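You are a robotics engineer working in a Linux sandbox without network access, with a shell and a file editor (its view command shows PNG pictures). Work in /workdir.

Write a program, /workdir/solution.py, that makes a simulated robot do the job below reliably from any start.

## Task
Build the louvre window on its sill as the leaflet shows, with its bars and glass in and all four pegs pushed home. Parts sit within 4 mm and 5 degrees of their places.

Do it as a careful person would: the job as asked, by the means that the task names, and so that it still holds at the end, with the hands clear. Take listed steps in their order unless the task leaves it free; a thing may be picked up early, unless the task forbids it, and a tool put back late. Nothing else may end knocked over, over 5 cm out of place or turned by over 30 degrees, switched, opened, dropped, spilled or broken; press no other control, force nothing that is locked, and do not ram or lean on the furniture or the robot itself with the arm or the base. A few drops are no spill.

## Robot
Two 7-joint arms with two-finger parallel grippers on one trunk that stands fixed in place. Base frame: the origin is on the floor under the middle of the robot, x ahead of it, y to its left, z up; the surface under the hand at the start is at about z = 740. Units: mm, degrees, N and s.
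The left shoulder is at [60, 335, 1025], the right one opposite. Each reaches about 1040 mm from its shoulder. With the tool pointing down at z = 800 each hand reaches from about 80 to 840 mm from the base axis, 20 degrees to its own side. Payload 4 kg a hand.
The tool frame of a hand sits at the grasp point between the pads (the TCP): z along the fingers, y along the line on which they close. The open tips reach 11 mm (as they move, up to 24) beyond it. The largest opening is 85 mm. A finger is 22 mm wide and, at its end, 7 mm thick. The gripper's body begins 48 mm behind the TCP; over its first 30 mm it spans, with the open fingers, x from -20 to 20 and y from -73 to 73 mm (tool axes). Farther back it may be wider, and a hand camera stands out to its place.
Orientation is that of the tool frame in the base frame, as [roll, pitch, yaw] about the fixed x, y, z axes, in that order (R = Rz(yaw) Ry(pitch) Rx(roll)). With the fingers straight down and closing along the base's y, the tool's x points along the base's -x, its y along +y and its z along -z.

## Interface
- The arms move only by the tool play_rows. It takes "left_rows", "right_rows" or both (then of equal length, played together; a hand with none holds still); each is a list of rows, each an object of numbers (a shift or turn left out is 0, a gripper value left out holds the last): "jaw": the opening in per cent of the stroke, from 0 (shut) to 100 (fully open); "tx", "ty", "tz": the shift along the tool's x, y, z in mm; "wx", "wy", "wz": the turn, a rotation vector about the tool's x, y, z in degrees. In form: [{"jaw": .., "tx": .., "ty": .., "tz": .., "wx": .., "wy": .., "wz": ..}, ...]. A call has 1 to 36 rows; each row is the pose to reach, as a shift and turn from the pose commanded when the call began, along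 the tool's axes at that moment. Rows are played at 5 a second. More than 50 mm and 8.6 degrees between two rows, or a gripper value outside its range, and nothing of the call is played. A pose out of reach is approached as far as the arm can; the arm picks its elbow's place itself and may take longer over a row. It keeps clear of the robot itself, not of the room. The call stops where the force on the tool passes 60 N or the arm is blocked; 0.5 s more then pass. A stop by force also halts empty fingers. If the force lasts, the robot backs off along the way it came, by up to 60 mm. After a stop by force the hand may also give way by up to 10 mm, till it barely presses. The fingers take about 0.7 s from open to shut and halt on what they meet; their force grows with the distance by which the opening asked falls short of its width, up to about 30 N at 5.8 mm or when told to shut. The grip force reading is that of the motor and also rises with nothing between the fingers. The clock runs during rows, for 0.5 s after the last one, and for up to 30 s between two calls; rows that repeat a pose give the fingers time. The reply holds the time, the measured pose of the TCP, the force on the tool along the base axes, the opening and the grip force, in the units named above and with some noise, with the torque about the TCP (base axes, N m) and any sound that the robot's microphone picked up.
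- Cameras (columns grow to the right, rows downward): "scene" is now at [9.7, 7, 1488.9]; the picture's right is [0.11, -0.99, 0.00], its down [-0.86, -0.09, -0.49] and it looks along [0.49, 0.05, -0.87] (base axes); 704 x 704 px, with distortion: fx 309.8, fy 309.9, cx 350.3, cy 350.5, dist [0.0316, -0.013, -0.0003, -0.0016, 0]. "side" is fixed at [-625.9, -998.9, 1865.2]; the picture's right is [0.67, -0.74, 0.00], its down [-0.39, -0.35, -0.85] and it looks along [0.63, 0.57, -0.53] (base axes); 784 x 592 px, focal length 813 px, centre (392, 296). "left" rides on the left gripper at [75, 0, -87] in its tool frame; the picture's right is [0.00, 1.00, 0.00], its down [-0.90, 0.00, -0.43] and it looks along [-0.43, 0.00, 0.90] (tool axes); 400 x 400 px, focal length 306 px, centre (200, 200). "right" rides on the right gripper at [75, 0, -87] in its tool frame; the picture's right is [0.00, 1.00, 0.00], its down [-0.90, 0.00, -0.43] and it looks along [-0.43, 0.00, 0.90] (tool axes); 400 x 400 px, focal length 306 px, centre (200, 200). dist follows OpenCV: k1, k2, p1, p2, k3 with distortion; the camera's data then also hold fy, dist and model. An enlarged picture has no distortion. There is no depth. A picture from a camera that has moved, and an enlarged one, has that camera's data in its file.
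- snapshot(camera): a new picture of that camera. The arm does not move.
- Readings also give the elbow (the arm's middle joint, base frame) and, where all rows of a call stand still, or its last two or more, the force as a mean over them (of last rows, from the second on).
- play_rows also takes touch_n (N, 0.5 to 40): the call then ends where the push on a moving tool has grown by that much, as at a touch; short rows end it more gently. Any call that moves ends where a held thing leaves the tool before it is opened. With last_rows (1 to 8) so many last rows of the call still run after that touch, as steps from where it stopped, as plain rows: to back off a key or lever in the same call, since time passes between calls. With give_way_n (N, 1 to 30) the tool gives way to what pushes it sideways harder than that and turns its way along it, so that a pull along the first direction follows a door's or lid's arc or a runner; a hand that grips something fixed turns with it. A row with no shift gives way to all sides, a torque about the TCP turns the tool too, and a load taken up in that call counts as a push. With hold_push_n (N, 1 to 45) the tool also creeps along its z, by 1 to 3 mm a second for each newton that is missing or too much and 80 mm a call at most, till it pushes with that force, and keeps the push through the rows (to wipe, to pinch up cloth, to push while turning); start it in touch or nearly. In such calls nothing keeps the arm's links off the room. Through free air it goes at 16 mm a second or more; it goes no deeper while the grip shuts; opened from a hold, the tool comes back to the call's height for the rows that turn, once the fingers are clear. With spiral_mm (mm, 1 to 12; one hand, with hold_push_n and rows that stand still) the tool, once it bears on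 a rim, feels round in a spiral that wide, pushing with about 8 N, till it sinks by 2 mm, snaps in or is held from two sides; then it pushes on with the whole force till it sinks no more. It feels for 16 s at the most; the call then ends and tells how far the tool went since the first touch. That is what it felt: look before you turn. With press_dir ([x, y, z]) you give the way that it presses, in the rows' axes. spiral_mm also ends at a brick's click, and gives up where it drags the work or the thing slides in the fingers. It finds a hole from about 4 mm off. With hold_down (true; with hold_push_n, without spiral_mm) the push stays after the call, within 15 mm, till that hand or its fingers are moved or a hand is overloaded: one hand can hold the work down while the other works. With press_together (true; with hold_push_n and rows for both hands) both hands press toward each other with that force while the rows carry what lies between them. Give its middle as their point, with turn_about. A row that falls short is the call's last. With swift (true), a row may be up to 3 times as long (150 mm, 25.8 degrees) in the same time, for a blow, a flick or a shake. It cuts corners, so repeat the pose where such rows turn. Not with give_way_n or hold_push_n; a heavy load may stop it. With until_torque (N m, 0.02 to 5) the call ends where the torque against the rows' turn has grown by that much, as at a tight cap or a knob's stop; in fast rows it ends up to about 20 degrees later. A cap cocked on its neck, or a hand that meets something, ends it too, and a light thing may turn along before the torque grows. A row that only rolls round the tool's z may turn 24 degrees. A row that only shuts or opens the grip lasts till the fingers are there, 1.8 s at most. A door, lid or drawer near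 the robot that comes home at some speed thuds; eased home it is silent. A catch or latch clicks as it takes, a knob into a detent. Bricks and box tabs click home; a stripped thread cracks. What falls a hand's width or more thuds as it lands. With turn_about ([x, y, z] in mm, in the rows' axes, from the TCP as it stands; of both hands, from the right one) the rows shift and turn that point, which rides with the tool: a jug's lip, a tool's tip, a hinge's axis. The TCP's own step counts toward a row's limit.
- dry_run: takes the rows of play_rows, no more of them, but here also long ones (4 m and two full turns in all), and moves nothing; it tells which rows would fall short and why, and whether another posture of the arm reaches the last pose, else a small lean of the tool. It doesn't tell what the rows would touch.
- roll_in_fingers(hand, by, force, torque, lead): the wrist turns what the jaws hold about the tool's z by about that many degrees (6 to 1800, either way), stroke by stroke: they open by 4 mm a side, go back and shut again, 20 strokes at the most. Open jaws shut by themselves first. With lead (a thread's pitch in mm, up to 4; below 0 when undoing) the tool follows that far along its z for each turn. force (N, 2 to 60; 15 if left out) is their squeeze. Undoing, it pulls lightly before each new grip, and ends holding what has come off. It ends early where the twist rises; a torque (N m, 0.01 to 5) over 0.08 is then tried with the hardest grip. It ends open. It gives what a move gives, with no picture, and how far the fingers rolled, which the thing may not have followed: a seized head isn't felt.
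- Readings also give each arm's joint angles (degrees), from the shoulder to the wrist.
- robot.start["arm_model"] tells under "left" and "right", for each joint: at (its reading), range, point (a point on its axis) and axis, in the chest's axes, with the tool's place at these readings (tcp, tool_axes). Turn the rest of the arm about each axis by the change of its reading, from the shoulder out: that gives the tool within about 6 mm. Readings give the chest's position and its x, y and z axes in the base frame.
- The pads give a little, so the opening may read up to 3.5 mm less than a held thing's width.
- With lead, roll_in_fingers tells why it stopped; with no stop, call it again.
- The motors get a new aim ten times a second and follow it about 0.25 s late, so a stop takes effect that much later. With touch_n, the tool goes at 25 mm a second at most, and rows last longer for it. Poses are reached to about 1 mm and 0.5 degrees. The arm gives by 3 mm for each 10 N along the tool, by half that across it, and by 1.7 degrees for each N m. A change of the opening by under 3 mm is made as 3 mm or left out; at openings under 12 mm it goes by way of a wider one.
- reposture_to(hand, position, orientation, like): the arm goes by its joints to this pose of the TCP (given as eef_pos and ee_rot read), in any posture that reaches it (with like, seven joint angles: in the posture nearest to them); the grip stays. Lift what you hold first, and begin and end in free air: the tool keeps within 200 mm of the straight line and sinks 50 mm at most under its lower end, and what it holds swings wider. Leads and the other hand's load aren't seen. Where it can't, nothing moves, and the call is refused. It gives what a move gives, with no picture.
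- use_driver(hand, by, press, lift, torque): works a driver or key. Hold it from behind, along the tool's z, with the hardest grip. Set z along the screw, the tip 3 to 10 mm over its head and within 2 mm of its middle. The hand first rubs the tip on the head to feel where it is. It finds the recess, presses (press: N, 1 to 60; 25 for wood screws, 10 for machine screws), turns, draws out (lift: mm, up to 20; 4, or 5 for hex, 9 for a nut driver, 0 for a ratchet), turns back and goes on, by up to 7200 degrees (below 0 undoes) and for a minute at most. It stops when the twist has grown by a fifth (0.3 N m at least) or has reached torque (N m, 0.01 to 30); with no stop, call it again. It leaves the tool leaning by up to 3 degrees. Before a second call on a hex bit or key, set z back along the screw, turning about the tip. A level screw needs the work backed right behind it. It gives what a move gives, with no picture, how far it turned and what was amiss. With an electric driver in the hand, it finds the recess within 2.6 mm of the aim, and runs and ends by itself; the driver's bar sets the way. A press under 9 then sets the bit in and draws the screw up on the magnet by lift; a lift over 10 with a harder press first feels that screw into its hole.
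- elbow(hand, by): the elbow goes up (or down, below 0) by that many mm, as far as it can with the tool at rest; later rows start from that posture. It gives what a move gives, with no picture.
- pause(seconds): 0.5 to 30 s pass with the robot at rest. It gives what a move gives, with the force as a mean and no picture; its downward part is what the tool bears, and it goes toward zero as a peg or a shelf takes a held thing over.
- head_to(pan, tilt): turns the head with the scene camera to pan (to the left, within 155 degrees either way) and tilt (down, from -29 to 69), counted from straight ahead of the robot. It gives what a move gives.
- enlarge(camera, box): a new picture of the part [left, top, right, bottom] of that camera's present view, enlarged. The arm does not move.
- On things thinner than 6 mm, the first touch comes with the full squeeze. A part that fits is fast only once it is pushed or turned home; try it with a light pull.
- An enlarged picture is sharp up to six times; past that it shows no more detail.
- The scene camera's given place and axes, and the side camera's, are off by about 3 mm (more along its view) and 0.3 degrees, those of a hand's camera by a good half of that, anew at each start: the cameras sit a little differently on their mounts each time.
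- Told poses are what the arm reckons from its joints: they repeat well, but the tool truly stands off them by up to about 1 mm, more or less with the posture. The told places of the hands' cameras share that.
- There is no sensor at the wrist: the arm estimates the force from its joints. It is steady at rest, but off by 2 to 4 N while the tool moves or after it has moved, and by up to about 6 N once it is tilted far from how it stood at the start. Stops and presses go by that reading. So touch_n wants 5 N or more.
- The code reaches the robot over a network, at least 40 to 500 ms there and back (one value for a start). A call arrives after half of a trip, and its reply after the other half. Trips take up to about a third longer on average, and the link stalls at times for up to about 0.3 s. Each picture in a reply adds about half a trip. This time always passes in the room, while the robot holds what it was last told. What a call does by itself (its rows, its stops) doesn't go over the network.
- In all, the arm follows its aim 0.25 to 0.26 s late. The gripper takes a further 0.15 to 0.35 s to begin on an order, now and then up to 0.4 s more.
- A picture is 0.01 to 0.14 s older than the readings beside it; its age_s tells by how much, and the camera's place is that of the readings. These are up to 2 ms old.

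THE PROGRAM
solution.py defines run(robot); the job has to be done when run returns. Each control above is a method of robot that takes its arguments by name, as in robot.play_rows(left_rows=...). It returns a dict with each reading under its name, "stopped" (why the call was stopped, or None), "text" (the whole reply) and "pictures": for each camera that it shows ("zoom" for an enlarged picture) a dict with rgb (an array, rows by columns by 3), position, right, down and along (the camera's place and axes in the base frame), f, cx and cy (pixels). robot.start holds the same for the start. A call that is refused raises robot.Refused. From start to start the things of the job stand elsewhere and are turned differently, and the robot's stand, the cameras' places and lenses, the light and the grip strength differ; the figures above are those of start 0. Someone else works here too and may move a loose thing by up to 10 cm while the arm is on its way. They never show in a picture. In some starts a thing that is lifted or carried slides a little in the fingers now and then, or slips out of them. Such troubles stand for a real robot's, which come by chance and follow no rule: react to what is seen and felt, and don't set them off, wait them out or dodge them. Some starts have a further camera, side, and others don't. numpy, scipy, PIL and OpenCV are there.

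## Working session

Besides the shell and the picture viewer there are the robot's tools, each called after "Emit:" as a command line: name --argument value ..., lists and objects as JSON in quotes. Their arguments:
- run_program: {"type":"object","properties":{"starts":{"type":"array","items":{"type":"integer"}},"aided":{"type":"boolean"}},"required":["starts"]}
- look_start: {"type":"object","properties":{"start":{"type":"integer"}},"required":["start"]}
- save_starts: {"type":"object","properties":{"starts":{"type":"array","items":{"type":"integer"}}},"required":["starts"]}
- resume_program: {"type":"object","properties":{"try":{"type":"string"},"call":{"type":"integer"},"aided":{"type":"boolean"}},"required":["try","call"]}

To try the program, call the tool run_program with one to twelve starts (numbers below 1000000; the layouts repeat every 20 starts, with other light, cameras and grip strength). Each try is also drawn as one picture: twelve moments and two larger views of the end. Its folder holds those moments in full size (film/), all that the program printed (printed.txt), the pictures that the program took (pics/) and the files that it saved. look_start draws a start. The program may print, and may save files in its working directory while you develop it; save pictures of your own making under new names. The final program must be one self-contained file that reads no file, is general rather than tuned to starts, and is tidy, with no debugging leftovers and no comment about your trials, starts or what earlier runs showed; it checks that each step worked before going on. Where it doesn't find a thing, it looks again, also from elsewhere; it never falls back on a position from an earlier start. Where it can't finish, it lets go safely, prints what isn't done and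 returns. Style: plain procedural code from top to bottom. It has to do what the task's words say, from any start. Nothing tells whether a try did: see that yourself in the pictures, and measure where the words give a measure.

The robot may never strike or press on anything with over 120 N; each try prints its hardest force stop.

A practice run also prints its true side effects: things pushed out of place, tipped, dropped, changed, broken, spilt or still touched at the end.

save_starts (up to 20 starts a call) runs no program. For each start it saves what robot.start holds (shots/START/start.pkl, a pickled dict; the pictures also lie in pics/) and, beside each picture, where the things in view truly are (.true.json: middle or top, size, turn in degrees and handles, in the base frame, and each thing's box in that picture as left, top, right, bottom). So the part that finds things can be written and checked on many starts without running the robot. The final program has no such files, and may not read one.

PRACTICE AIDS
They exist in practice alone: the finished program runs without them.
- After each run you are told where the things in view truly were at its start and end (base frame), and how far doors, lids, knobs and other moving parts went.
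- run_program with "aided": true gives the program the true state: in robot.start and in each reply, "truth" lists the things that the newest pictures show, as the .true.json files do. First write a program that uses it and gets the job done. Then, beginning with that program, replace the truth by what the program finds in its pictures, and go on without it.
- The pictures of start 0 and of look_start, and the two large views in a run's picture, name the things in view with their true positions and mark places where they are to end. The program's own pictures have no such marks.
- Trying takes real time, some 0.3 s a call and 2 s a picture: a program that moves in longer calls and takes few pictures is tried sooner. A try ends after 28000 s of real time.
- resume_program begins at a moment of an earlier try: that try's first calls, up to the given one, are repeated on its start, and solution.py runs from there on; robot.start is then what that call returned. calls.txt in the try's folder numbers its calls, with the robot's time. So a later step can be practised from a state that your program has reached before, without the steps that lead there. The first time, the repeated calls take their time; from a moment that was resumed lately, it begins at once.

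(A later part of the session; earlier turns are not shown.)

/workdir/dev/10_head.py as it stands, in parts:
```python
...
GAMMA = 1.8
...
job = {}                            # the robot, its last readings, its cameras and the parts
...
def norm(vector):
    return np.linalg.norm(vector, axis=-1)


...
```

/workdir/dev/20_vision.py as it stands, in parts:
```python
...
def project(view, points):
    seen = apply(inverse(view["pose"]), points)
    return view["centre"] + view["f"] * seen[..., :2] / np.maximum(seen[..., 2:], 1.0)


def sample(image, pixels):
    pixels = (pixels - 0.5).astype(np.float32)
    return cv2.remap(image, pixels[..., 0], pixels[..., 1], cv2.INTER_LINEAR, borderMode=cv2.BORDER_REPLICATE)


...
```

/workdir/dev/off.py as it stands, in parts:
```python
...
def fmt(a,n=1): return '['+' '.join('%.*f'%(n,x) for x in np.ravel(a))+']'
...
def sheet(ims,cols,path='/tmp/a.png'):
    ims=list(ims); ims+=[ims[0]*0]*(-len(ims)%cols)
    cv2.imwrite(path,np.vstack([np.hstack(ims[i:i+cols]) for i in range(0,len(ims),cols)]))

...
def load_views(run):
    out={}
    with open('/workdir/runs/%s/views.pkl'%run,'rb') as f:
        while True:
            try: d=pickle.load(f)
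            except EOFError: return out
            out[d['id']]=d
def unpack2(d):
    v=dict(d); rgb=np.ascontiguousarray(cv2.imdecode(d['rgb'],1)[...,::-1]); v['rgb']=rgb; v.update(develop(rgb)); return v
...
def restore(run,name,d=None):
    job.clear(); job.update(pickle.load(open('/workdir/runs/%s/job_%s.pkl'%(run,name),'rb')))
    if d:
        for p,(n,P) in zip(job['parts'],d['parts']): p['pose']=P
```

Emit:
run_program --starts '[42,44,48,54]' --aided true

```text
start 42: the program ran to its end; ended at 604 s after 327 calls; force stops 0; side effects: vent head on the floor; vent peg0 on the floor; vent peg2 on the floor; vent glass1 was dropped, not set down; vent head was dropped, not set down; vent glass0 was dropped, not set down; picture: runs/039_start42/film.png
truly, at the start (base frame, mm): window sill middle [553.0, 41.0, 760.0], turned -85.0 degrees; left jamb middle [520.0, 292.0, 885.0], turned -79.0 degrees; right jamb middle [636.0, 327.0, 885.0], turned -79.0 degrees; burglar bar middle [484.0, -208.0, 875.0], turned -92.0 degrees; burglar bar middle [527.0, -204.0, 875.0], turned -92.0 degrees; burglar bar middle [568.0, -211.0, 875.0], turned -92.0 degrees; burglar bar middle [610.0, -207.0, 875.0], turned -92.0 degrees; burglar bar middle [651.0, -214.0, 875.0], turned -92.0 degrees; glass blade middle [625.0, 514.0, 788.0], turned 13.0 degrees; glass blade middle [633.0, 479.0, 788.0], turned 13.0 degrees; glass blade middle [641.0, 443.0, 788.0], turned 13.0 degrees; head rail middle [384.0, 75.0, 756.0], turned -99.0 degrees; frame peg middle [501.0, -340.0, 763.0], turned -66.0 degrees; frame peg middle [515.0, -369.0, 763.0], turned -66.0 degrees; frame peg middle [528.0, -398.0, 763.0], turned -66.0 degrees; frame peg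 middle [541.0, -427.0, 763.0], turned -66.0 degrees
truly, at the end (base frame, mm): 
Looking again, as the right arm did not get where it was sent.
Not in place: head rail, bar, bar, jamb, glass blade, glass blade, glass blade, peg, peg, peg, peg.

start 44: the program ran to its end; ended at 636 s after 332 calls; force stops 0; side effects: vent peg0 on the floor; vent peg2 on the floor; picture: runs/039_start44/film.png
truly, at the start (base frame, mm): window sill middle [567.0, 55.0, 760.0], turned -82.0 degrees; left jamb middle [469.0, 319.0, 885.0], turned -91.0 degrees; right jamb middle [589.0, 330.0, 885.0], turned -91.0 degrees; burglar bar middle [378.0, -223.0, 875.0], turned -90.0 degrees; burglar bar middle [421.0, -218.0, 875.0], turned -90.0 degrees; burglar bar middle [462.0, -223.0, 875.0], turned -90.0 degrees; burglar bar middle [505.0, -217.0, 875.0], turned -90.0 degrees; burglar bar middle [546.0, -222.0, 875.0], turned -90.0 degrees; glass blade middle [535.0, 483.0, 788.0], turned 3.0 degrees; glass blade middle [537.0, 447.0, 788.0], turned 3.0 degrees; glass blade middle [539.0, 411.0, 788.0], turned 3.0 degrees; head rail middle [405.0, 76.0, 756.0], turned -95.0 degrees; frame peg middle [624.0, -244.0, 763.0], turned -89.0 degrees; frame peg middle [625.0, -276.0, 763.0], turned -89.0 degrees; frame peg middle [626.0, -308.0, 763.0], turned -89.0 degrees; frame peg middle [627.0, -340.0, 763.0], turned -89.0 degrees
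truly, at the end (base frame, mm): window sill middle [568.0, 56.0, 760.0], turned -82.0 degrees; left jamb middle [517.0, 182.0, 885.0], turned -82.0 degrees; right jamb middle [534.0, -68.0, 810.0], turned -82.0 degrees; burglar bar middle [543.0, 141.0, 877.0], turned -71.0 degrees; burglar bar middle [436.0, 47.0, 745.0], turned -5.0 degrees; burglar bar middle [555.0, 54.0, 877.0], turned -77.0 degrees; burglar bar middle [561.0, 10.0, 877.0], turned -77.0 degrees; burglar bar middle [566.0, -31.0, 877.0], turned -79.0 degrees; glass blade middle [535.0, 487.0, 788.0], turned 3.0 degrees; glass blade middle [535.0, 468.0, 801.0], turned 3.0 degrees; glass blade middle [540.0, 413.0, 788.0], turned 3.0 degrees; head rail middle [373.0, -5.0, 769.0], turned -83.0 degrees; frame peg middle [220.0, -157.0, 6.0], turned 110.0 degrees; frame peg middle [515.0, -101.0, 746.0], turned 11.0 degrees; frame peg middle [-147.0, -356.0, 6.0], turned -82.0 degrees; frame peg middle [576.0, -377.0, 746.0], turned -91.0 degrees
Looking again, as the right arm did not get where it was sent.
Not in place: head rail, bar, bar, jamb, glass blade, glass blade, glass blade, peg, peg, peg, peg.

start 48: the program ran to its end; ended at 564 s after 321 calls; force stops 0; side effects: vent peg2 on the floor; picture: runs/039_start48/film.png
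truly, at the start (base frame, mm): window sill middle [574.0, 56.0, 760.0], turned -80.0 degrees; left jamb middle [534.0, 307.0, 885.0], turned -90.0 degrees; right jamb middle [654.0, 319.0, 885.0], turned -90.0 degrees; burglar bar middle [446.0, -201.0, 875.0], turned -96.0 degrees; burglar bar middle [489.0, -201.0, 875.0], turned -96.0 degrees; burglar bar middle [530.0, -211.0, 875.0], turned -96.0 degrees; burglar bar middle [573.0, -210.0, 875.0], turned -96.0 degrees; burglar bar middle [613.0, -220.0, 875.0], turned -96.0 degrees; glass blade middle [530.0, 483.0, 788.0], turned 8.0 degrees; glass blade middle [535.0, 447.0, 788.0], turned 8.0 degrees; glass blade middle [540.0, 411.0, 788.0], turned 8.0 degrees; head rail middle [388.0, 100.0, 756.0], turned -97.0 degrees; frame peg middle [628.0, -304.0, 763.0], turned -110.0 degrees; frame peg middle [617.0, -334.0, 763.0], turned -110.0 degrees; frame peg middle [606.0, -364.0, 763.0], turned -110.0 degrees; frame peg middle [594.0, -394.0, 763.0], turned -110.0 degrees
truly, at the end (base frame, mm): window sill middle [574.0, 56.0, 760.0], turned -80.0 degrees; left jamb middle [519.0, 181.0, 885.0], turned -80.0 degrees; right jamb middle [366.0, -196.0, 770.0], turned 165.0 degrees; burglar bar middle [546.0, 140.0, 877.0], turned -73.0 degrees; burglar bar middle [513.0, -31.0, 745.0], turned 13.0 degrees; burglar bar middle [563.0, 57.0, 877.0], turned -76.0 degrees; burglar bar middle [570.0, 13.0, 877.0], turned -79.0 degrees; burglar bar middle [478.0, 55.0, 745.0], turned 5.0 degrees; glass blade middle [440.0, 35.0, 748.0], turned -89.0 degrees; glass blade middle [534.0, 450.0, 788.0], turned 7.0 degrees; glass blade middle [538.0, 432.0, 801.0], turned 7.0 degrees; head rail middle [423.0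, 106.0, 764.0], turned -84.0 degrees; frame peg middle [537.0, -377.0, 746.0], turned -135.0 degrees; frame peg middle [531.0, -231.0, 786.0], turned 64.0 degrees; frame peg middle [264.0, -486.0, 6.0], turned 22.0 degrees; frame peg middle [524.0, -298.0, 746.0], turned -51.0 degrees
Not in place: head rail, bar, bar, jamb, glass blade, glass blade, glass blade, peg, peg, peg, peg.

start 54: the program ran to its end; ended at 683 s after 321 calls; force stops 0; side effects: vent peg0 on the floor; picture: runs/039_start54/film.png
truly, at the start (base frame, mm): window sill middle [549.0, 54.0, 760.0], turned -90.0 degrees; left jamb middle [462.0, 301.0, 885.0], turned -89.0 degrees; right jamb middle [582.0, 315.0, 885.0], turned -89.0 degrees; burglar bar middle [430.0, -205.0, 875.0], turned -94.0 degrees; burglar bar middle [473.0, -203.0, 875.0], turned -94.0 degrees; burglar bar middle [513.0, -211.0, 875.0], turned -94.0 degrees; burglar bar middle [556.0, -209.0, 875.0], turned -94.0 degrees; burglar bar middle [597.0, -218.0, 875.0], turned -94.0 degrees; glass blade middle [571.0, 490.0, 788.0], turned 7.0 degrees; glass blade middle [575.0, 454.0, 788.0], turned 7.0 degrees; glass blade middle [579.0, 418.0, 788.0], turned 7.0 degrees; head rail middle [389.0, 41.0, 756.0], turned -94.0 degrees; frame peg middle [448.0, -302.0, 763.0], turned -110.0 degrees; frame peg middle [437.0, -332.0, 763.0], turned -110.0 degrees; frame peg middle [426.0, -362.0, 763.0], turned -110.0 degrees; frame peg middle [415.0, -392.0, 763.0], turned -110.0 degrees
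truly, at the end (base frame, mm): window sill middle [549.0, 55.0, 760.0], turned -90.0 degrees; left jamb middle [516.0, 187.0, 885.0], turned -89.0 degrees; right jamb middle [455.0, -78.0, 874.0], turned -90.0 degrees; burglar bar middle [539.0, 145.0, 877.0], turned -77.0 degrees; burglar bar middle [545.0, -73.0, 785.0], turned -42.0 degrees; burglar bar middle [537.0, 55.0, 877.0], turned -81.0 degrees; burglar bar middle [539.0, 12.0, 877.0], turned -82.0 degrees; burglar bar middle [436.0, 62.0, 745.0], turned -3.0 degrees; glass blade middle [474.0, 79.0, 774.0], turned -87.0 degrees; glass blade middle [574.0, 458.0, 788.0], turned 7.0 degrees; glass blade middle [578.0, 440.0, 801.0], turned 7.0 degrees; head rail middle [393.0, 42.0, 756.0], turned -89.0 degrees; frame peg middle [112.0, -403.0, 6.0], turned -78.0 degrees; frame peg middle [117.0, -169.0, 52.0], turned -70.0 degrees; frame peg middle [376.0, -347.0, 746.0], turned -109.0 degrees; frame peg middle [-59.0, -207.0, 52.0], turned -88.0 degrees
Not in place: head rail, bar, bar, jamb, glass blade, glass blade, glass blade, peg, peg, peg, peg.
```

```bash
cd /workdir; for r in 42 44 48 54; do echo == $r; grep "DROP\|FELL\|T2\|T3\|SHORT" runs/039_start$r/log.txt | sed "s/'name': //g; s/'centre': //g; s/'yaw': //g; s/FELL.*->/   ->/; s/\.0//g" | cut -c1-190; done; cat > dev/cases.py <<'E'
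import json
def cases(run):
    V=load_views(run)
    for l in open('/workdir/runs/%s/cases.txt'%run):
        c=json.loads(l); c['run']=run; c['V']=V; yield c
E
python - <<'E'
exec(open('/workdir/dev/off.py').read()); exec(open('/workdir/dev/cases.py').read())
ims=[]
for r in(42,44,48,54):
    for c in cases('039_start%d'%r):
        im=cv2.resize(cv2.imdecode(c['V'][c['views'][0]]['rgb'],1),(260,260),interpolation=cv2.INTER_AREA)
        cv2.putText(im,'%d/%d %s'%(r,c['n'],c['name']),(4,16),0,.5,(0,255,255),1); ims.append(im)
sheet(ims,7)
E
```

```text
== 42
62 DROP bar from [526.4 -208.5 820.1][-00 -00 -22] row 5 of 9
68    -> [{'burglar bar', [548, 143, 785], -2, 'tilt': 90, 'foot_top_z': [778, 792]}]
80 SHORT right [0 -60.7 9 -0.5 0.3 2.9] [4.2, 34.8, -57.8, 77.4, 45.9, 69, 124.1] 1
81 SHORT right [-0 -60.6 8.9 -0.5 0.3 2.9] [4.2, 34.8, -57.8, 77.4, 45.9, 68.9, 124.1] 1
82 SHORT right [-0 -60.6 8.9 -0.5 0.3 2.9] [4.2, 34.8, -57.9, 77.4, 45.9, 68.9, 124.1] 1
83 SHORT right [-0 -60.6 8.9 -0.5 0.3 2.9] [4.2, 34.8, -57.8, 77.4, 45.9, 68.9, 124.1] 1
87 SHORT left [6.4 -18.5 -2.4 -1.1 0.2 1] [-36.9, 16.9, -43.1, 65.9, 12.6, 102.1, 148.6] 0
133 DROP bar from [548.1 -49.3 817.7][-0.10 0.31 87] row 1 of 5
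139    -> [{'burglar bar', [549, -45, 877], -94, 'tilt': 2, 'foot_top_z': [750, 1004]}]
170 DROP jamb from [638.3 319.6 850.7][00 -00 10.71] row 27 of 34
176    -> [{'right jamb', [439, -121, 874], -85, 'tilt': 0, 'foot_top_z': [740, 1008]}]
190 DROP peg from [442.2 -199.9 814.5][-0.29 -0.10 5.19] row 1 of 14
196    -> [{'right jamb', [520, -88, 800], -180, 'tilt': 90, 'foot_top_z': [780, 821]}, {'frame peg', [470, -381, 746], 180, 'tilt': 86, 'foot_top_z': [735, 757]}]
209 DROP peg from [462.6 -430.7 762.5][-00 -00 24.99] row 10 of 18
215    -> [{'frame peg', [134, -216, 6], 110, 'tilt': 86, 'foot_top_z': [-7, 19]}, {'frame peg', [462, -380, 746], -161, 'tilt': 86, 'foot_top_z': [735, 757]}]
228 DROP peg from [450.4 -402.1 763.2][-00 -00 25.34] row 3 of 12
234    -> [{'frame peg', [484, -273, 746], -130, 'tilt': 86, 'foot_top_z': [733, 759]}, {'frame peg', [393, -279, 746], 65, 'tilt': 86, 'foot_top_z': [734, 759]}]
247 DROP peg from [435.9 -374.2 762.9][-00 -00 25.67] row 14 of 17
253    -> [{'frame peg', [76, -244, 6], -85, 'tilt': 86, 'foot_top_z': [-5, 18]}]
265 DROP glass blade from [639.2 443.4 750][00 00 1037] row 5 of 7
271    -> []
278 DROP glass blade from [631.7 478.2 840.3][00 00 1034] row 3 of 22
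284    -> [{'glass blade', [637, 459, 801], 13, 'tilt': 34, 'foot_top_z': [768, 834]}]
297 DROP glass blade from [622.5 513.9 840.6][00 00 103.14] row 15 of 22
303    -> [{'glass blade', [551, 244, 791], 13, 'tilt': 88, 'foot_top_z': [774, 808]}, {'head rail', [375, 76, 756], -96, 'tilt': 0, 'foot_top_z': [740, 772]}]
316 DROP head rail from [375.5 75.8 817.3][-00 0.10 -5.56] row 11 of 16
322    -> [{'right jamb', [490, -124, 794], -141, 'tilt': 72, 'foot_top_z': [724, 864]}, {'glass blade', [551, 249, 791], 17, 'tilt': 88, 'foot_top_z': [774, 808]}, {'head rail', [340, 6, 77
== 44
50 SHORT right [2.3 0.4 4.9 -0 -0 -0] [30, 45.6, -48.1, 57.1, 49.9, 75.7, 125] 0
59 DROP bar from [419.2 -220.1 820.5][00 -00 0.18] row 3 of 10
65    -> [{'burglar bar', [541, 143, 877], -71, 'tilt': 1, 'foot_top_z': [750, 1004]}, {'burglar bar', [437, 48, 745], -5, 'tilt': 90, 'foot_top_z': [739, 751]}]
77 SHORT right [33.8 -69.7 -4.5 1.7 0.8 2.1] [5.7, 32.8, -56.3, 79.5, 45, 69.3, 124.8] 1
78 SHORT right [33.8 -69.6 -4.4 1.6 1 2] [5.6, 33, -56.4, 79.3, 44.8, 69.5, 125.3] 1
79 SHORT right [33.7 -69.6 -4.2 1.5 1 2] [5.6, 33, -56.5, 79.2, 44.8, 69.5, 125.3] 1
80 SHORT right [33.6 -69.6 -4.2 1.5 1.1 2] [5.6, 33, -56.5, 79.2, 44.8, 69.5, 125.3] 1
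84 SHORT left [4.8 -18.8 -2.3 -0.4 -0.7 3] [-40.8, 17.2, -48.4, 66.7, 13.7, 101, 149.5] 0
128 DROP bar from [565.8 -33.4 818.6][01 -0.33 9.34] row 2 of 5
134    -> [{'burglar bar', [569, -31, 877], -80, 'tilt': 2, 'foot_top_z': [750, 1004]}]
165 DROP jamb from [588.1 324.2 850.5][00 00 -0.79] row 22 of 32
172    -> [{'right jamb', [576, -65, 810], -104, 'tilt': 90, 'foot_top_z': [780, 840]}]
184 DROP peg from [610.2 -339 763][00 -00 1.54] row 17 of 19
190    -> [{'frame peg', [625, -281, 763], -89, 'tilt': 90, 'foot_top_z': [755, 772]}, {'frame peg', [626, -313, 763], -89, 'tilt': 90, 'foot_top_z': [755, 772]}, {'frame peg', [626, -345, 7
203 DROP peg from [552.7 -348.1 763][00 -00 0.84] row 10 of 17
209    -> [{'frame peg', [-147, -356, 6], -82, 'tilt': 86, 'foot_top_z': [-5, 18]}]
223 DROP peg from [466.7 -189.8 815.5][-0.19 00 7.96] row 0 of 7
229    -> [{'frame peg', [491, -126, 746], -128, 'tilt': 86, 'foot_top_z': [735, 757]}]
243 DROP peg from [467.2 -189.5 1055.8][00 -00 7.95] row 0 of 6
249    -> [{'frame peg', [220, -157, 6], 110, 'tilt': 86, 'foot_top_z': [-4, 17]}, {'frame peg', [502, -101, 746], 51, 'tilt': 86, 'foot_top_z': [736, 756]}]
262 DROP glass blade from [538.5 410.8 840.2][00 00 93.47] row 0 of 20
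268    -> []
275 DROP glass blade from [537.8 446.3 840.4][0.10 0.10 93.49] row 3 of 20
281    -> [{'glass blade', [535, 467, 801], 3, 'tilt': 33, 'foot_top_z': [768, 834]}]
314    -> []
321 DROP head rail from [403.4 76.5 813.5][-00 0.78 -5.23] row 11 of 16
327    -> [{'right jamb', [534, -68, 810], -82, 'tilt': 90, 'foot_top_z': [780, 840]}, {'head rail', [373, -5, 769], -83, 'tilt': 90, 'foot_top_z': [740, 798]}, {'frame peg', [515, -101, 746
== 48
60 DROP bar from [488.7 -203 820.2][00 00 -6.55] row 0 of 9
66    -> [{'burglar bar', [513, -39, 784], 175, 'tilt': 89, 'foot_top_z': [777, 792]}]
113 DROP bar from [613.7 -217.7 819.8][00 00 -6.61] row 3 of 6
119    -> [{'burglar bar', [477, -38, 745], 10, 'tilt': 90, 'foot_top_z': [739, 751]}, {'burglar bar', [438, 51, 745], 4, 'tilt': 90, 'foot_top_z': [738, 752]}]
148 DROP jamb from [654.8 314.3 850.1][-09 0.10 -0.32] row 23 of 33
155    -> [{'right jamb', [386, -197, 770], 150, 'tilt': 90, 'foot_top_z': [740, 800]}, {'burglar bar', [496, -35, 745], -171, 'tilt': 90, 'foot_top_z': [739, 751]}, {'burglar bar', [446, 52
169 DROP peg from [527.6 -372.1 763.3][-00 00 -20.44] row 5 of 11
175    -> [{'frame peg', [566, -324, 746], 172, 'tilt': 86, 'foot_top_z': [733, 759]}]
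188 DROP peg from [537.2 -342.2 762.9][00 -0.10 -20.46] row 10 of 17
194    -> [{'frame peg', [264, -486, 6], 22, 'tilt': 86, 'foot_top_z': [-7, 19]}, {'frame peg', [525, -299, 746], -52, 'tilt': 86, 'foot_top_z': [733, 759]}]
207 DROP peg from [549.4 -311.7 763][-00 00 -20.56] row 5 of 11
213    -> [{'frame peg', [531, -231, 786], 64, 'tilt': 86, 'foot_top_z': [774, 798]}]
226 DROP peg from [559.6 -281.5 763.1][00 -0.10 -20.49] row 9 of 17
232    -> [{'frame peg', [537, -377, 746], -135, 'tilt': 86, 'foot_top_z': [733, 759]}]
244 DROP glass blade from [541.8 410.7 750][00 00 97.58] row 5 of 7
250    -> [{'glass blade', [538, 431, 801], 7, 'tilt': 34, 'foot_top_z': [768, 834]}]
283    -> []
291 DROP glass blade from [485.7 39.7 1053.1][-03 -30.10 9.61] row 0 of 2
297    -> [{'burglar bar', [512, -32, 745], 14, 'tilt': 90, 'foot_top_z': [738, 752]}, {'glass blade', [458, 30, 752], -89, 'tilt': 90, 'foot_top_z': [750, 755]}]
310 DROP head rail from [384 100.5 813.8][-00 -00 -5.95] row 11 of 17
316    -> [{'right jamb', [366, -196, 770], 165, 'tilt': 90, 'foot_top_z': [740, 800]}, {'burglar bar', [478, 55, 745], 5, 'tilt': 90, 'foot_top_z': [739, 751]}, {'glass blade', [440, 35, 74
== 54
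60 DROP bar from [471.8 -206.3 819.9][09 00 -4.33] row 1 of 9
66    -> [{'burglar bar', [545, -73, 785], -42, 'tilt': 90, 'foot_top_z': [779, 791]}]
115 DROP bar from [597.1 -216 820.4][00 -00 -1.76] row 3 of 6
121    -> [{'burglar bar', [434, 62, 745], -180, 'tilt': 90, 'foot_top_z': [739, 751]}]
150 DROP jamb from [581.6 308.9 850.2][00 00 0.70] row 25 of 30
157    -> [{'right jamb', [455, -78, 874], -90, 'tilt': 0, 'foot_top_z': [740, 1008]}]
170 DROP peg from [379.9 -276.8 763.1][-100 -00 -19.81] row 6 of 9
176    -> [{'frame peg', [430, -176, 786], -91, 'tilt': 86, 'foot_top_z': [773, 799]}]
189 DROP peg from [369 -307.8 763][-100 -00 -19.66] row 14 of 16
195    -> [{'frame peg', [112, -403, 6], -78, 'tilt': 86, 'foot_top_z': [-4, 17]}, {'frame peg', [117, -169, 52], -70, 'tilt': 86, 'foot_top_z': [41, 63]}]
207 DROP peg from [411.1 -355.3 763][-00 -00 -19.67] row 12 of 13
213    -> [{'frame peg', [376, -347, 746], -109, 'tilt': 86, 'foot_top_z': [733, 759]}]
226 DROP peg from [347.9 -366.3 762.9][-270 -00 -19.92] row 15 of 17
232    -> [{'frame peg', [-59, -207, 52], -88, 'tilt': 86, 'foot_top_z': [39, 65]}]
245 DROP glass blade from [579.8 417.7 840.4][00 00 971] row 0 of 22
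251    -> [{'glass blade', [578, 438, 801], 7, 'tilt': 33, 'foot_top_z': [768, 834]}]
284    -> []
291 DROP glass blade from [569 492.2 840.9][-0.10 -00 97.17] row 18 of 22
297    -> [{'glass blade', [474, 79, 774], -87, 'tilt': 29, 'foot_top_z': [740, 809]}]
310 DROP head rail from [388.1 41.5 816.7][-00 -00 -4.21] row 1 of 16
316    -> [{'head rail', [393, 42, 756], -89, 'tilt': 0, 'foot_top_z': [740, 772]}]
```

View /tmp/a.png

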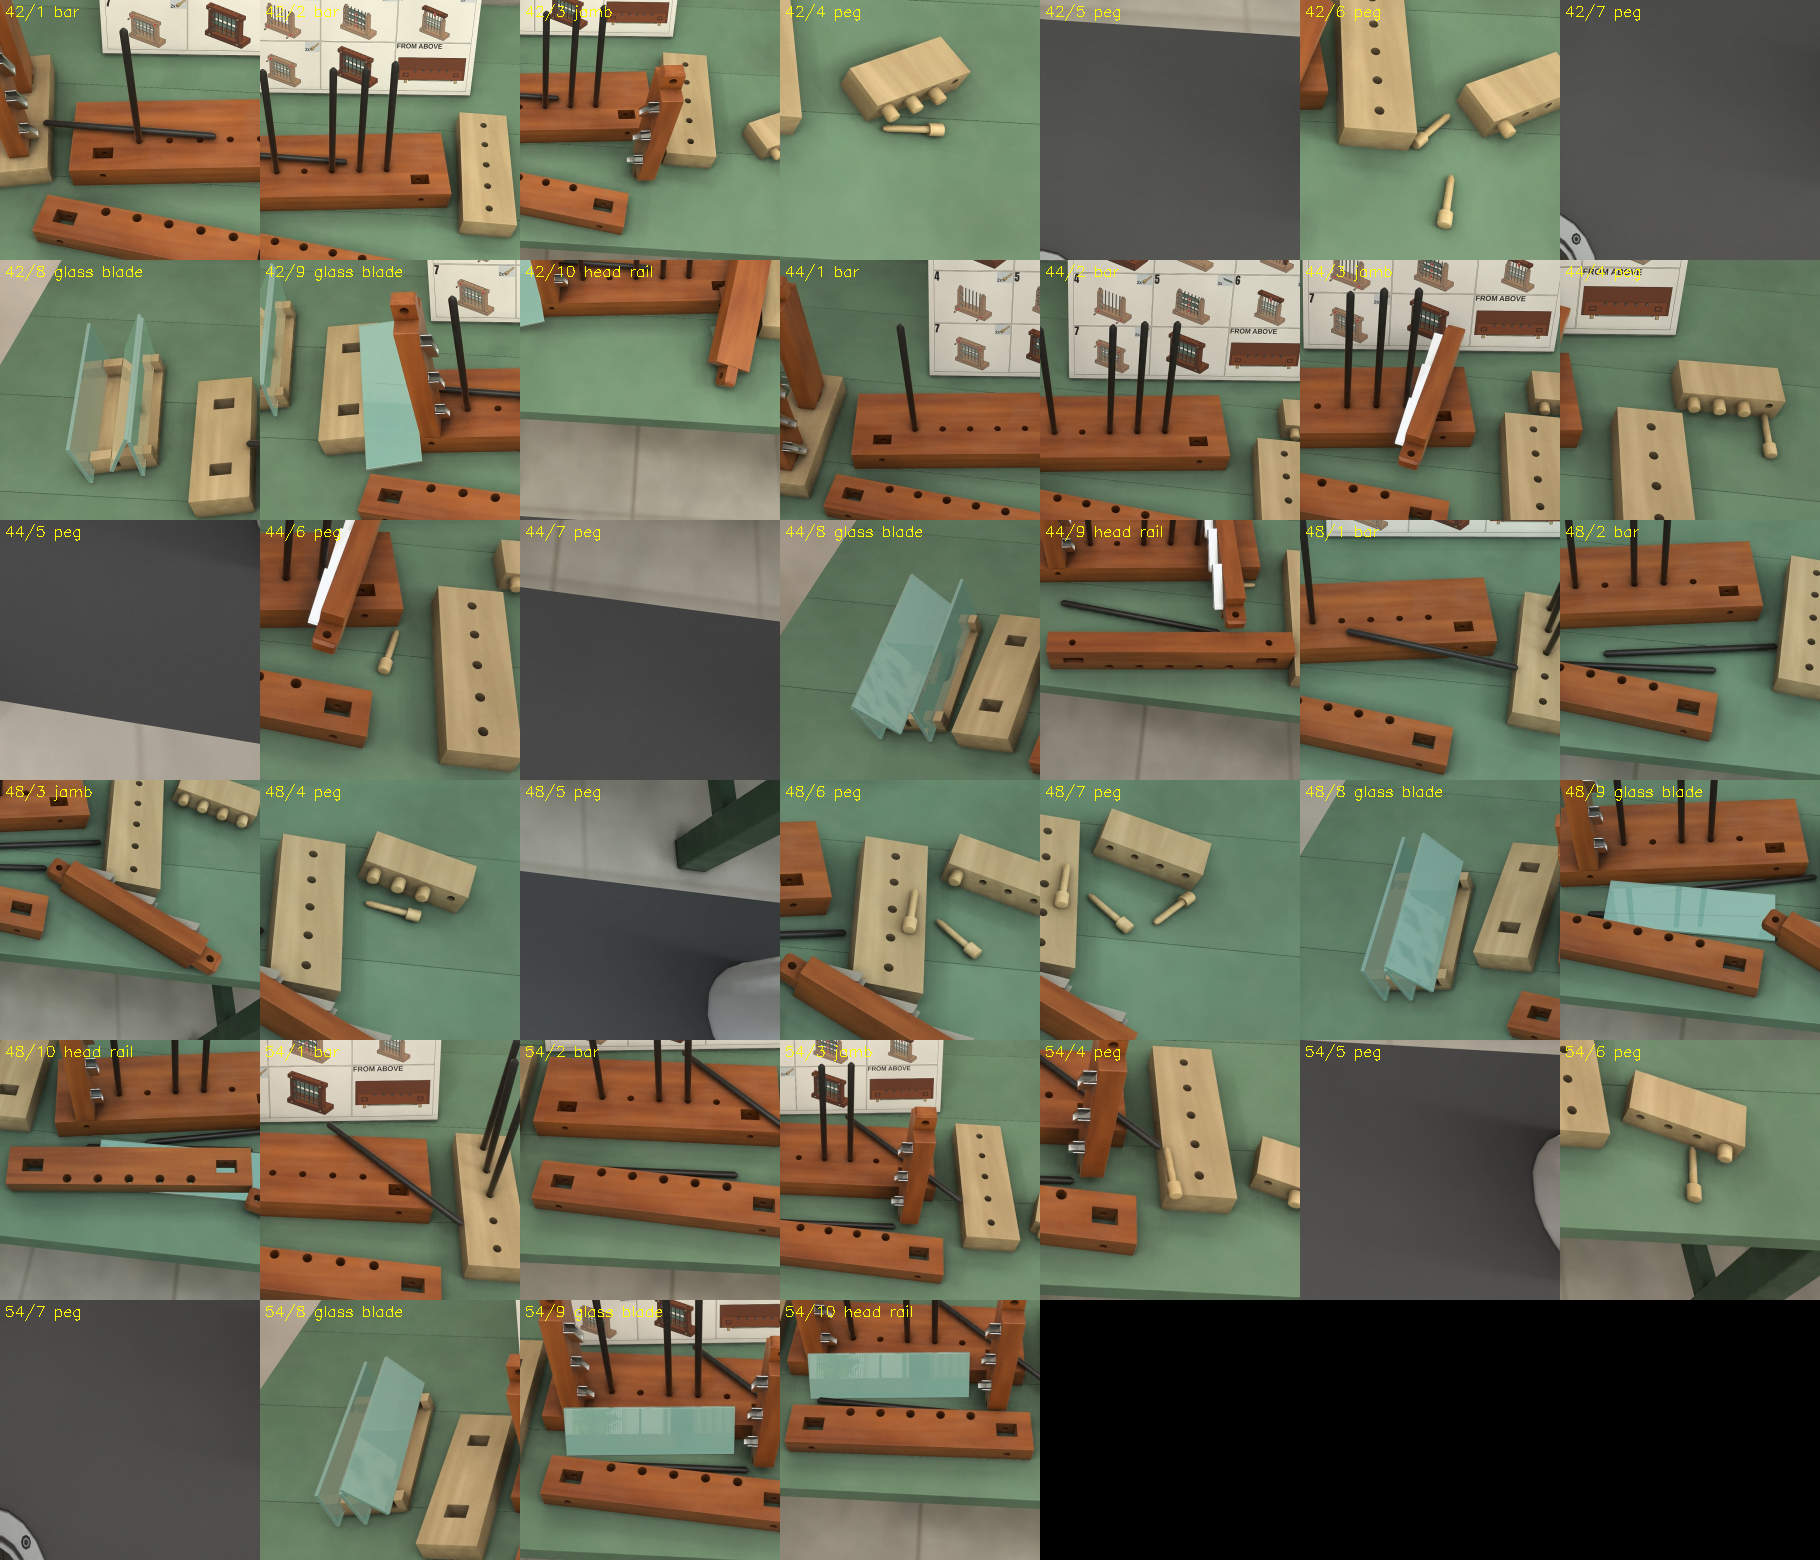

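```bash
cd /workdir; python - <<'E'
exec(open('/workdir/dev/off.py').read()); exec(open('/workdir/dev/cases.py').read())
ims=[]
for r,ns in((42,(1,3,6,8)),(44,(1,6)),(48,(6,8,10)),(54,(2,9,10))):
    for c in cases('039_start%d'%r):
        if c['n'] not in ns: continue
        a,b=unpack2(c['V'][c['ref']]),unpack2(c['V'][c['now']])
        d=np.log(b['light']/a['light'])/GAMMA; m=np.median(d,axis=(0,1)); d=norm(cv2.GaussianBlur(d-m,(0,0),1))
        print(r,c['n'],m,np.percentile(d,[50,90,97]),a['size'],a['f'])
        im=cv2.applyColorMap(np.clip(d*500,0,255).astype(np.uint8),cv2.COLORMAP_INFERNO)[120:520]
        im=cv2.resize(im,None,fx=.75,fy=.75,interpolation=cv2.INTER_AREA)
        cv2.putText(im,'%d/%d %s'%(r,c['n'],c['name']),(4,16),0,.5,(0,255,255),1); ims.append(im)
sheet(ims,3)
E
cat dev/ik.py
```

```text
42 1 [0. 0. 0.] [0.01 0.02 0.03] 704 404.1
42 3 [-0. -0. -0.] [0.01 0.03 0.13] 704 404.1
42 6 [ 0. -0.  0.] [0.01 0.02 0.03] 704 404.1
42 8 [0. 0. 0.] [0.01 0.02 0.04] 704 404.1
44 1 [0. 0. 0.] [0.01 0.02 0.04] 704 402.9
44 6 [-0.  0. -0.] [0.01 0.02 0.04] 704 402.9
48 6 [0. 0. 0.] [0.01 0.02 0.03] 704 412.7
48 8 [0. 0. 0.] [0.01 0.02 0.04] 704 412.7
48 10 [-0. -0. -0.] [0.01 0.03 0.64] 704 412.7
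54 2 [0. 0. 0.] [0.01 0.02 0.03] 704 379.8
54 9 [-0. -0. -0.] [0.01 0.02 0.07] 704 379.8
54 10 [ 0. -0. -0.] [0.01 0.02 0.07] 704 379.8
import numpy as np, pickle, json, glob
from scipy.spatial.transform import Rotation as Rot
from scipy.optimize import least_squares
AM=pickle.load(open('/workdir/shots/0/start.pkl','rb'))['arm_model']
def rot(axis,deg): return Rot.from_rotvec(np.array(axis,float)/np.linalg.norm(axis)*np.radians(deg)).as_matrix()
DOWN=np.diag([-1.,1,-1])
def tool(yaw=0,tilt=0,spin=0): return rot([0,0,1],yaw)@rot([0,1,0],-tilt)@rot([0,0,1],spin)@DOWN
def fk(h,q):
    m=AM[h];R=np.eye(3);t=np.zeros(3);P=[];A=[]
    for a,p,q0,qi in zip(m['axis'],m['point'],m['at'],q):
        p=np.array(p);P.append(R@p+t);A.append(R@a);Q=rot(a,qi-q0);t=t+R@(p-Q@p);R=R@Q
    return R@m['tcp']+t+[0,0,1024.8],R@np.array(m['tool_axes']).T,np.array(P)+[0,0,1024.8],np.array(A)
def ik(h,p,R,psi,q0):
    s=np.array([60,335 if h=='left' else -335,1025.]);w=np.array(p)-R[:,2]*309.5;d=np.linalg.norm(w-s)
    if d>732: return None,d
    a=(w-s)/d;up=np.array([0,0,1.])-a*a[2];up/=np.linalg.norm(up);out=np.cross(up,a)*(1 if h=='left' else -1)
    x=(421**2-314**2+d*d)/2/d;e=s+a*x+np.sqrt(421**2-x*x)*(np.cos(np.radians(psi))*up+np.sin(np.radians(psi))*out)
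    def res(q):
        t,Q,P,_=fk(h,q);return np.r_[t-p,Rot.from_matrix(Q.T@R).as_rotvec()*300,(P[3]-e)*.1]
    return least_squares(res,q0,method='lm').x,d
def show(name,h,p,R,q7=140):
    s=''
    for psi in(0,25,50,75):
        best=None
        for q5 in(20,90,-40):
            q,d=ik(h,np.array(p,float),R,psi,[-20,30,-40,90,q5,70,q7])
            if q is None: break
            if q[1]>0 and q[5]>0 and abs(q[4])<180: best=q;break
        if best is not None: s+=' |'+' '.join('%4d'%v for v in best[[1,3,4,5,6]])
        else: s+=' | -'
    print('%-26s d=%d'%(name,d),s)
if __name__=='__main__':
    print('psi 0,25,50,75: j2 j4 j5 j6 j7')
    for y in(0,-20):
        show('bar near %d'%y,'right',[372,-200,990],tool(y,22));show('bar far %d'%y,'right',[669,-200,1040],tool(y,22))
    for y in(0,15,30):
        show('hole left %d'%y,'right',[590,155,1030],tool(y,22));show('hole right %d'%y,'right',[515,-40,990],tool(y,22))
    for x in(360,610):
        for y in(-28,0,30): show('peg %d %d'%(x,y),'right',[x,-400,776],tool(y,30))
    for x in(400,520):
        show('sillpeg L %d'%x,'right',[x,200,778],tool(10,30));show('sillpeg R','right',[x,-100,778],tool(10,30))
        show('headpeg L %d'%x,'right',[x,200,1020],tool(10,30));show('headpeg R','right',[x,-100,1020],tool(10,30))
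    for x in(384,654):
        for y in(-6,11): show('jamb %d %d'%(x,y),'left',[x,320,1000],tool(y,22))
    show('jamb L','left',[500,200,1000],tool(-18,22));show('jamb R','left',[576,-100,1045],tool(10,22));show('jamb R','left',[520,-90,1045],tool(-18,22))
    for y in(-21,22):
        show('glass %d'%y,'left',[530,520,825],tool(y));show('glass flip %d'%y,'left',[640,500,825],tool(y+180),-20);show('glass hi','left',[600,500,1150],tool(y+180),-20)
    for sp,q7 in((90,50),(-90,-110)):
        show('blade lo %d'%sp,'left',[460,60,850],tool(0,30,sp),q7);show('blade hi %d'%sp,'left',[440,60,1050],tool(0,30,sp),q7)
        show('rail pick %d'%sp,'left',[340,60,766],tool(0,0,sp),q7);show('rail put %d'%sp,'left',[570,40,1060],tool(0,0,sp),q7)
```

View /tmp/a.png

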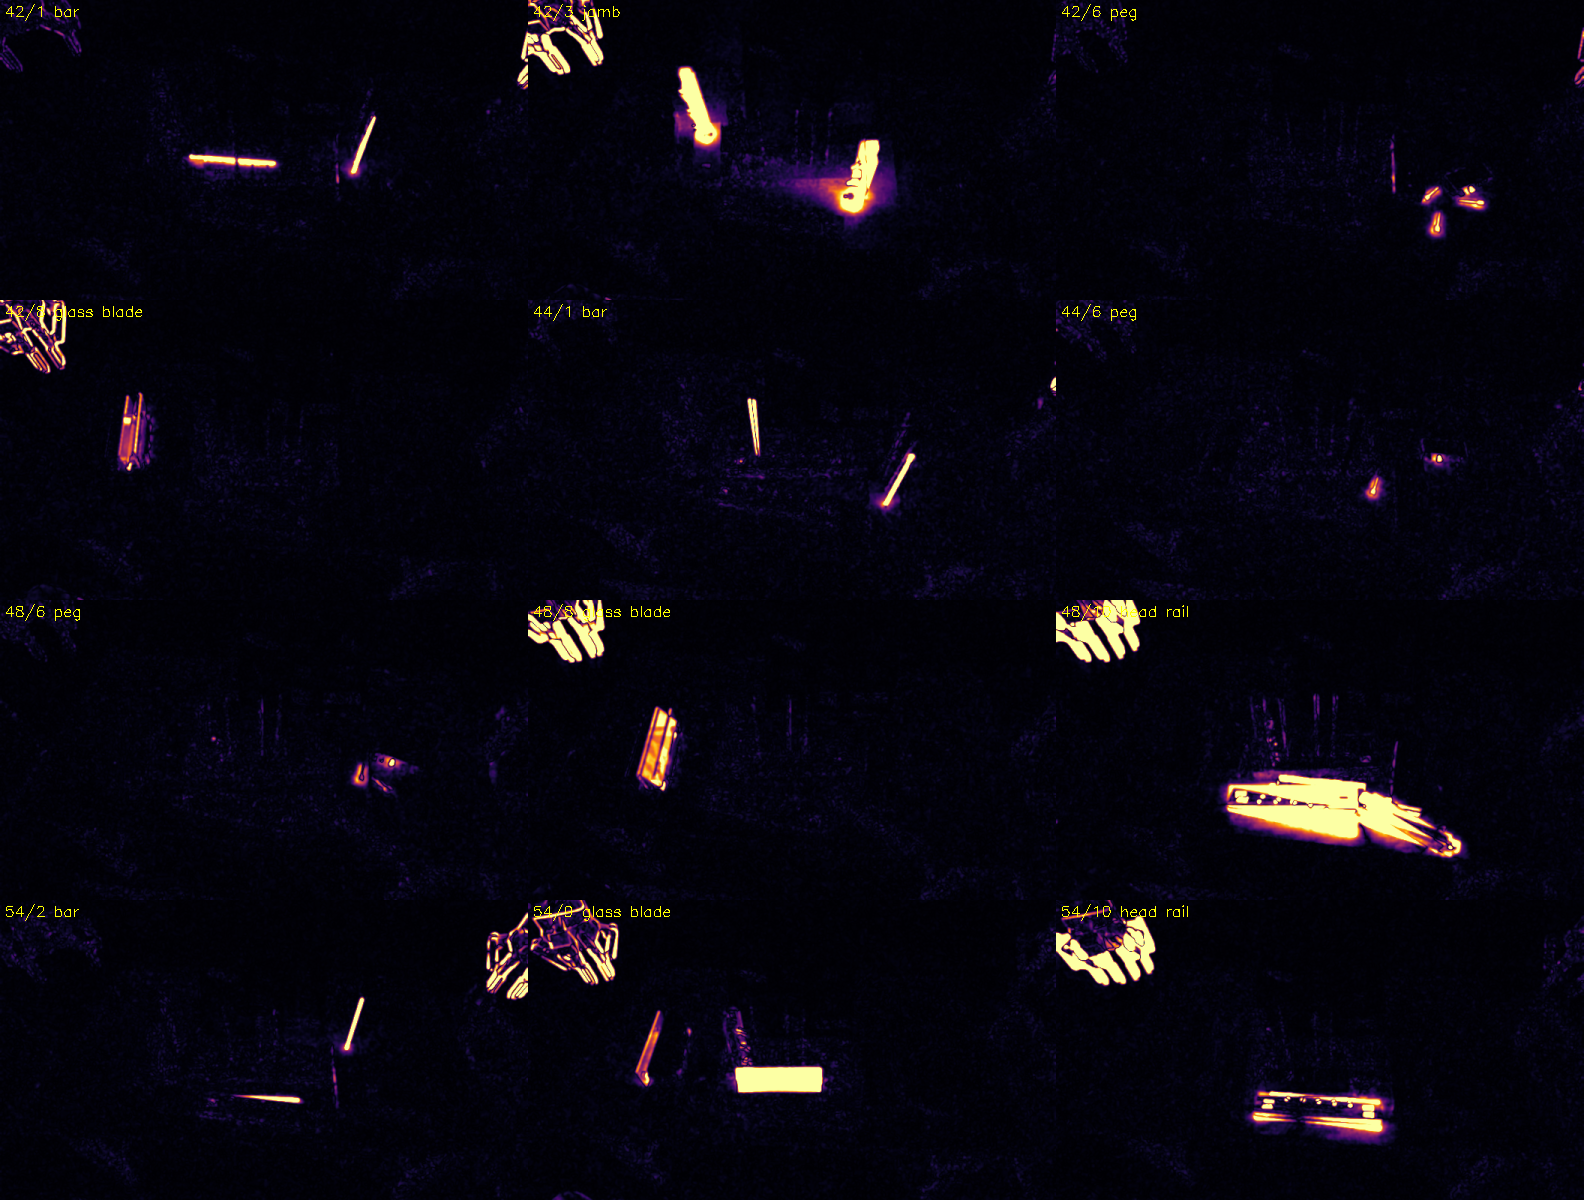

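```bash
cd /workdir; python - <<'E'
exec(open('/workdir/dev/off.py').read()); exec(open('/workdir/dev/cases.py').read())
ims=[]
for r in (42,44,48,54):
    for c in cases('039_start%d'%r):
        t=c['truth']
        if t['centre'][2]<700: continue
        restore(c['run'],'drop%d'%c['n']); s=''
        for i in c['views']:
            v=unpack2(c['V'][i]); px=project(v,[t['centre']])[None]
            tint=sample(v['tints'],px)[0,0]-job[v['camera']]['table']
            tb=norm(v['tints']-job[v['camera']]['table'])<.08
            br=np.log(sample(v['light'],px)[0,0,1]/np.median(v['light'][...,1][tb]))/GAMMA
            s+=' %s %.2f (%.2f)'%(fmt(tint,2),br,np.log(sample(v['light'],px)[0,0,1]/np.median(v['light'][...,1]))/GAMMA)
            if (r,c['n']) in((42,8),(42,9),(48,8),(54,9),(54,2),(42,1)) and i!=c['views'][0]: ims.append(cv2.resize(v['rgb'][...,::-1],(300,300)))
        if c['name'] in('bar','glass blade','peg'): print(r,c['n'],c['name'],s)
sheet(ims,6)
E
```

```text
42 1 bar  [0.22 0.18] -0.55 (-0.40) [0.23 0.17] -0.54 (-0.41) [0.47 0.02] -0.59 (-0.47)
42 2 bar  [0.28 0.07] -1.14 (-1.11) [0.29 -0.01] -1.13 (-0.87) [0.35 0.03] -1.10 (-0.92)
42 4 peg  [0.33 -0.09] 0.22 (0.22) [0.34 -0.07] 0.27 (0.27) [0.35 -0.07] 0.26 (0.25)
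42 6 peg  [0.34 -0.10] 0.21 (0.20) [0.35 -0.08] 0.37 (0.33) [0.35 -0.10] 0.28 (0.21)
42 8 glass blade  [0.31 -0.05] 0.26 (0.24) [-0.00 0.11] 0.17 (0.17) [-0.06 0.08] 0.08 (0.06)
42 9 glass blade  [0.00 0.13] 0.38 (0.39) [-0.05 0.13] 0.35 (0.43) [-0.04 0.13] 0.38 (0.38)
44 1 bar  [0.34 0.08] -1.06 (-0.99) [0.41 0.08] -1.16 (-1.01) [0.40 0.09] -0.97 (-0.89)
44 2 bar  [0.28 0.04] -1.05 (-1.06) [0.37 0.01] -1.07 (-0.88) [0.32 0.01] -1.00 (-0.88)
44 4 peg  [0.33 -0.07] 0.26 (0.24) [0.33 -0.05] 0.35 (0.28) [0.34 -0.06] 0.41 (0.35)
44 6 peg  [0.35 -0.11] 0.32 (0.37) [0.35 -0.11] 0.41 (0.43) [0.36 -0.12] 0.36 (0.42)
44 8 glass blade  [-0.05 0.13] 0.26 (0.24) [0.05 0.04] 0.04 (0.05) [-0.04 0.10] 0.22 (0.20)
48 1 bar  [0.22 0.15] -0.68 (-0.58) [0.22 0.16] -0.51 (-0.33) [0.22 0.17] -0.45 (-0.35)
48 2 bar  [0.22 0.18] -0.35 (-0.18) [0.22 0.19] -0.39 (-0.21) [0.22 0.18] -0.47 (-0.34)
48 4 peg  [0.34 -0.07] 0.27 (0.25) [0.33 -0.08] 0.40 (0.36) [0.34 -0.08] 0.40 (0.37)
48 6 peg  [0.35 -0.11] 0.23 (0.24) [0.35 -0.10] 0.60 (0.24) [0.36 -0.11] 0.40 (0.10)
48 7 peg  [0.36 -0.09] 0.28 (0.28) [0.33 -0.08] 0.35 (0.36) [0.35 -0.08] 0.32 (0.33)
48 8 glass blade  [-0.01 0.13] 0.29 (0.27) [-0.08 0.05] 0.11 (0.13) [-0.02 0.10] 0.25 (0.24)
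48 9 glass blade  [0.00 0.13] 0.39 (0.58) [-0.04 0.13] 0.36 (0.55) [-0.06 0.13] 0.41 (0.54)
54 1 bar  [0.23 0.17] -0.56 (-0.46) [0.23 0.15] -0.55 (-0.46) [0.26 0.19] -0.45 (-0.39)
54 2 bar  [0.31 0.14] -0.36 (-0.20) [0.26 0.16] -0.46 (-0.30) [0.23 0.17] -0.66 (-0.49)
54 4 peg  [0.36 -0.11] 0.22 (0.30) [0.35 -0.10] 0.57 (0.52) [0.36 -0.10] 0.48 (0.37)
54 6 peg  [0.33 -0.10] 0.16 (0.16) [0.33 -0.07] 0.28 (0.28) [0.33 -0.09] 0.24 (0.23)
54 8 glass blade  [-0.02 0.13] 0.30 (0.28) [-0.08 0.05] 0.14 (0.14) [-0.02 0.10] 0.26 (0.23)
54 9 glass blade  [0.03 0.13] 0.38 (0.56) [-0.01 0.11] 0.26 (0.49) [-0.03 0.12] 0.26 (0.45)
```

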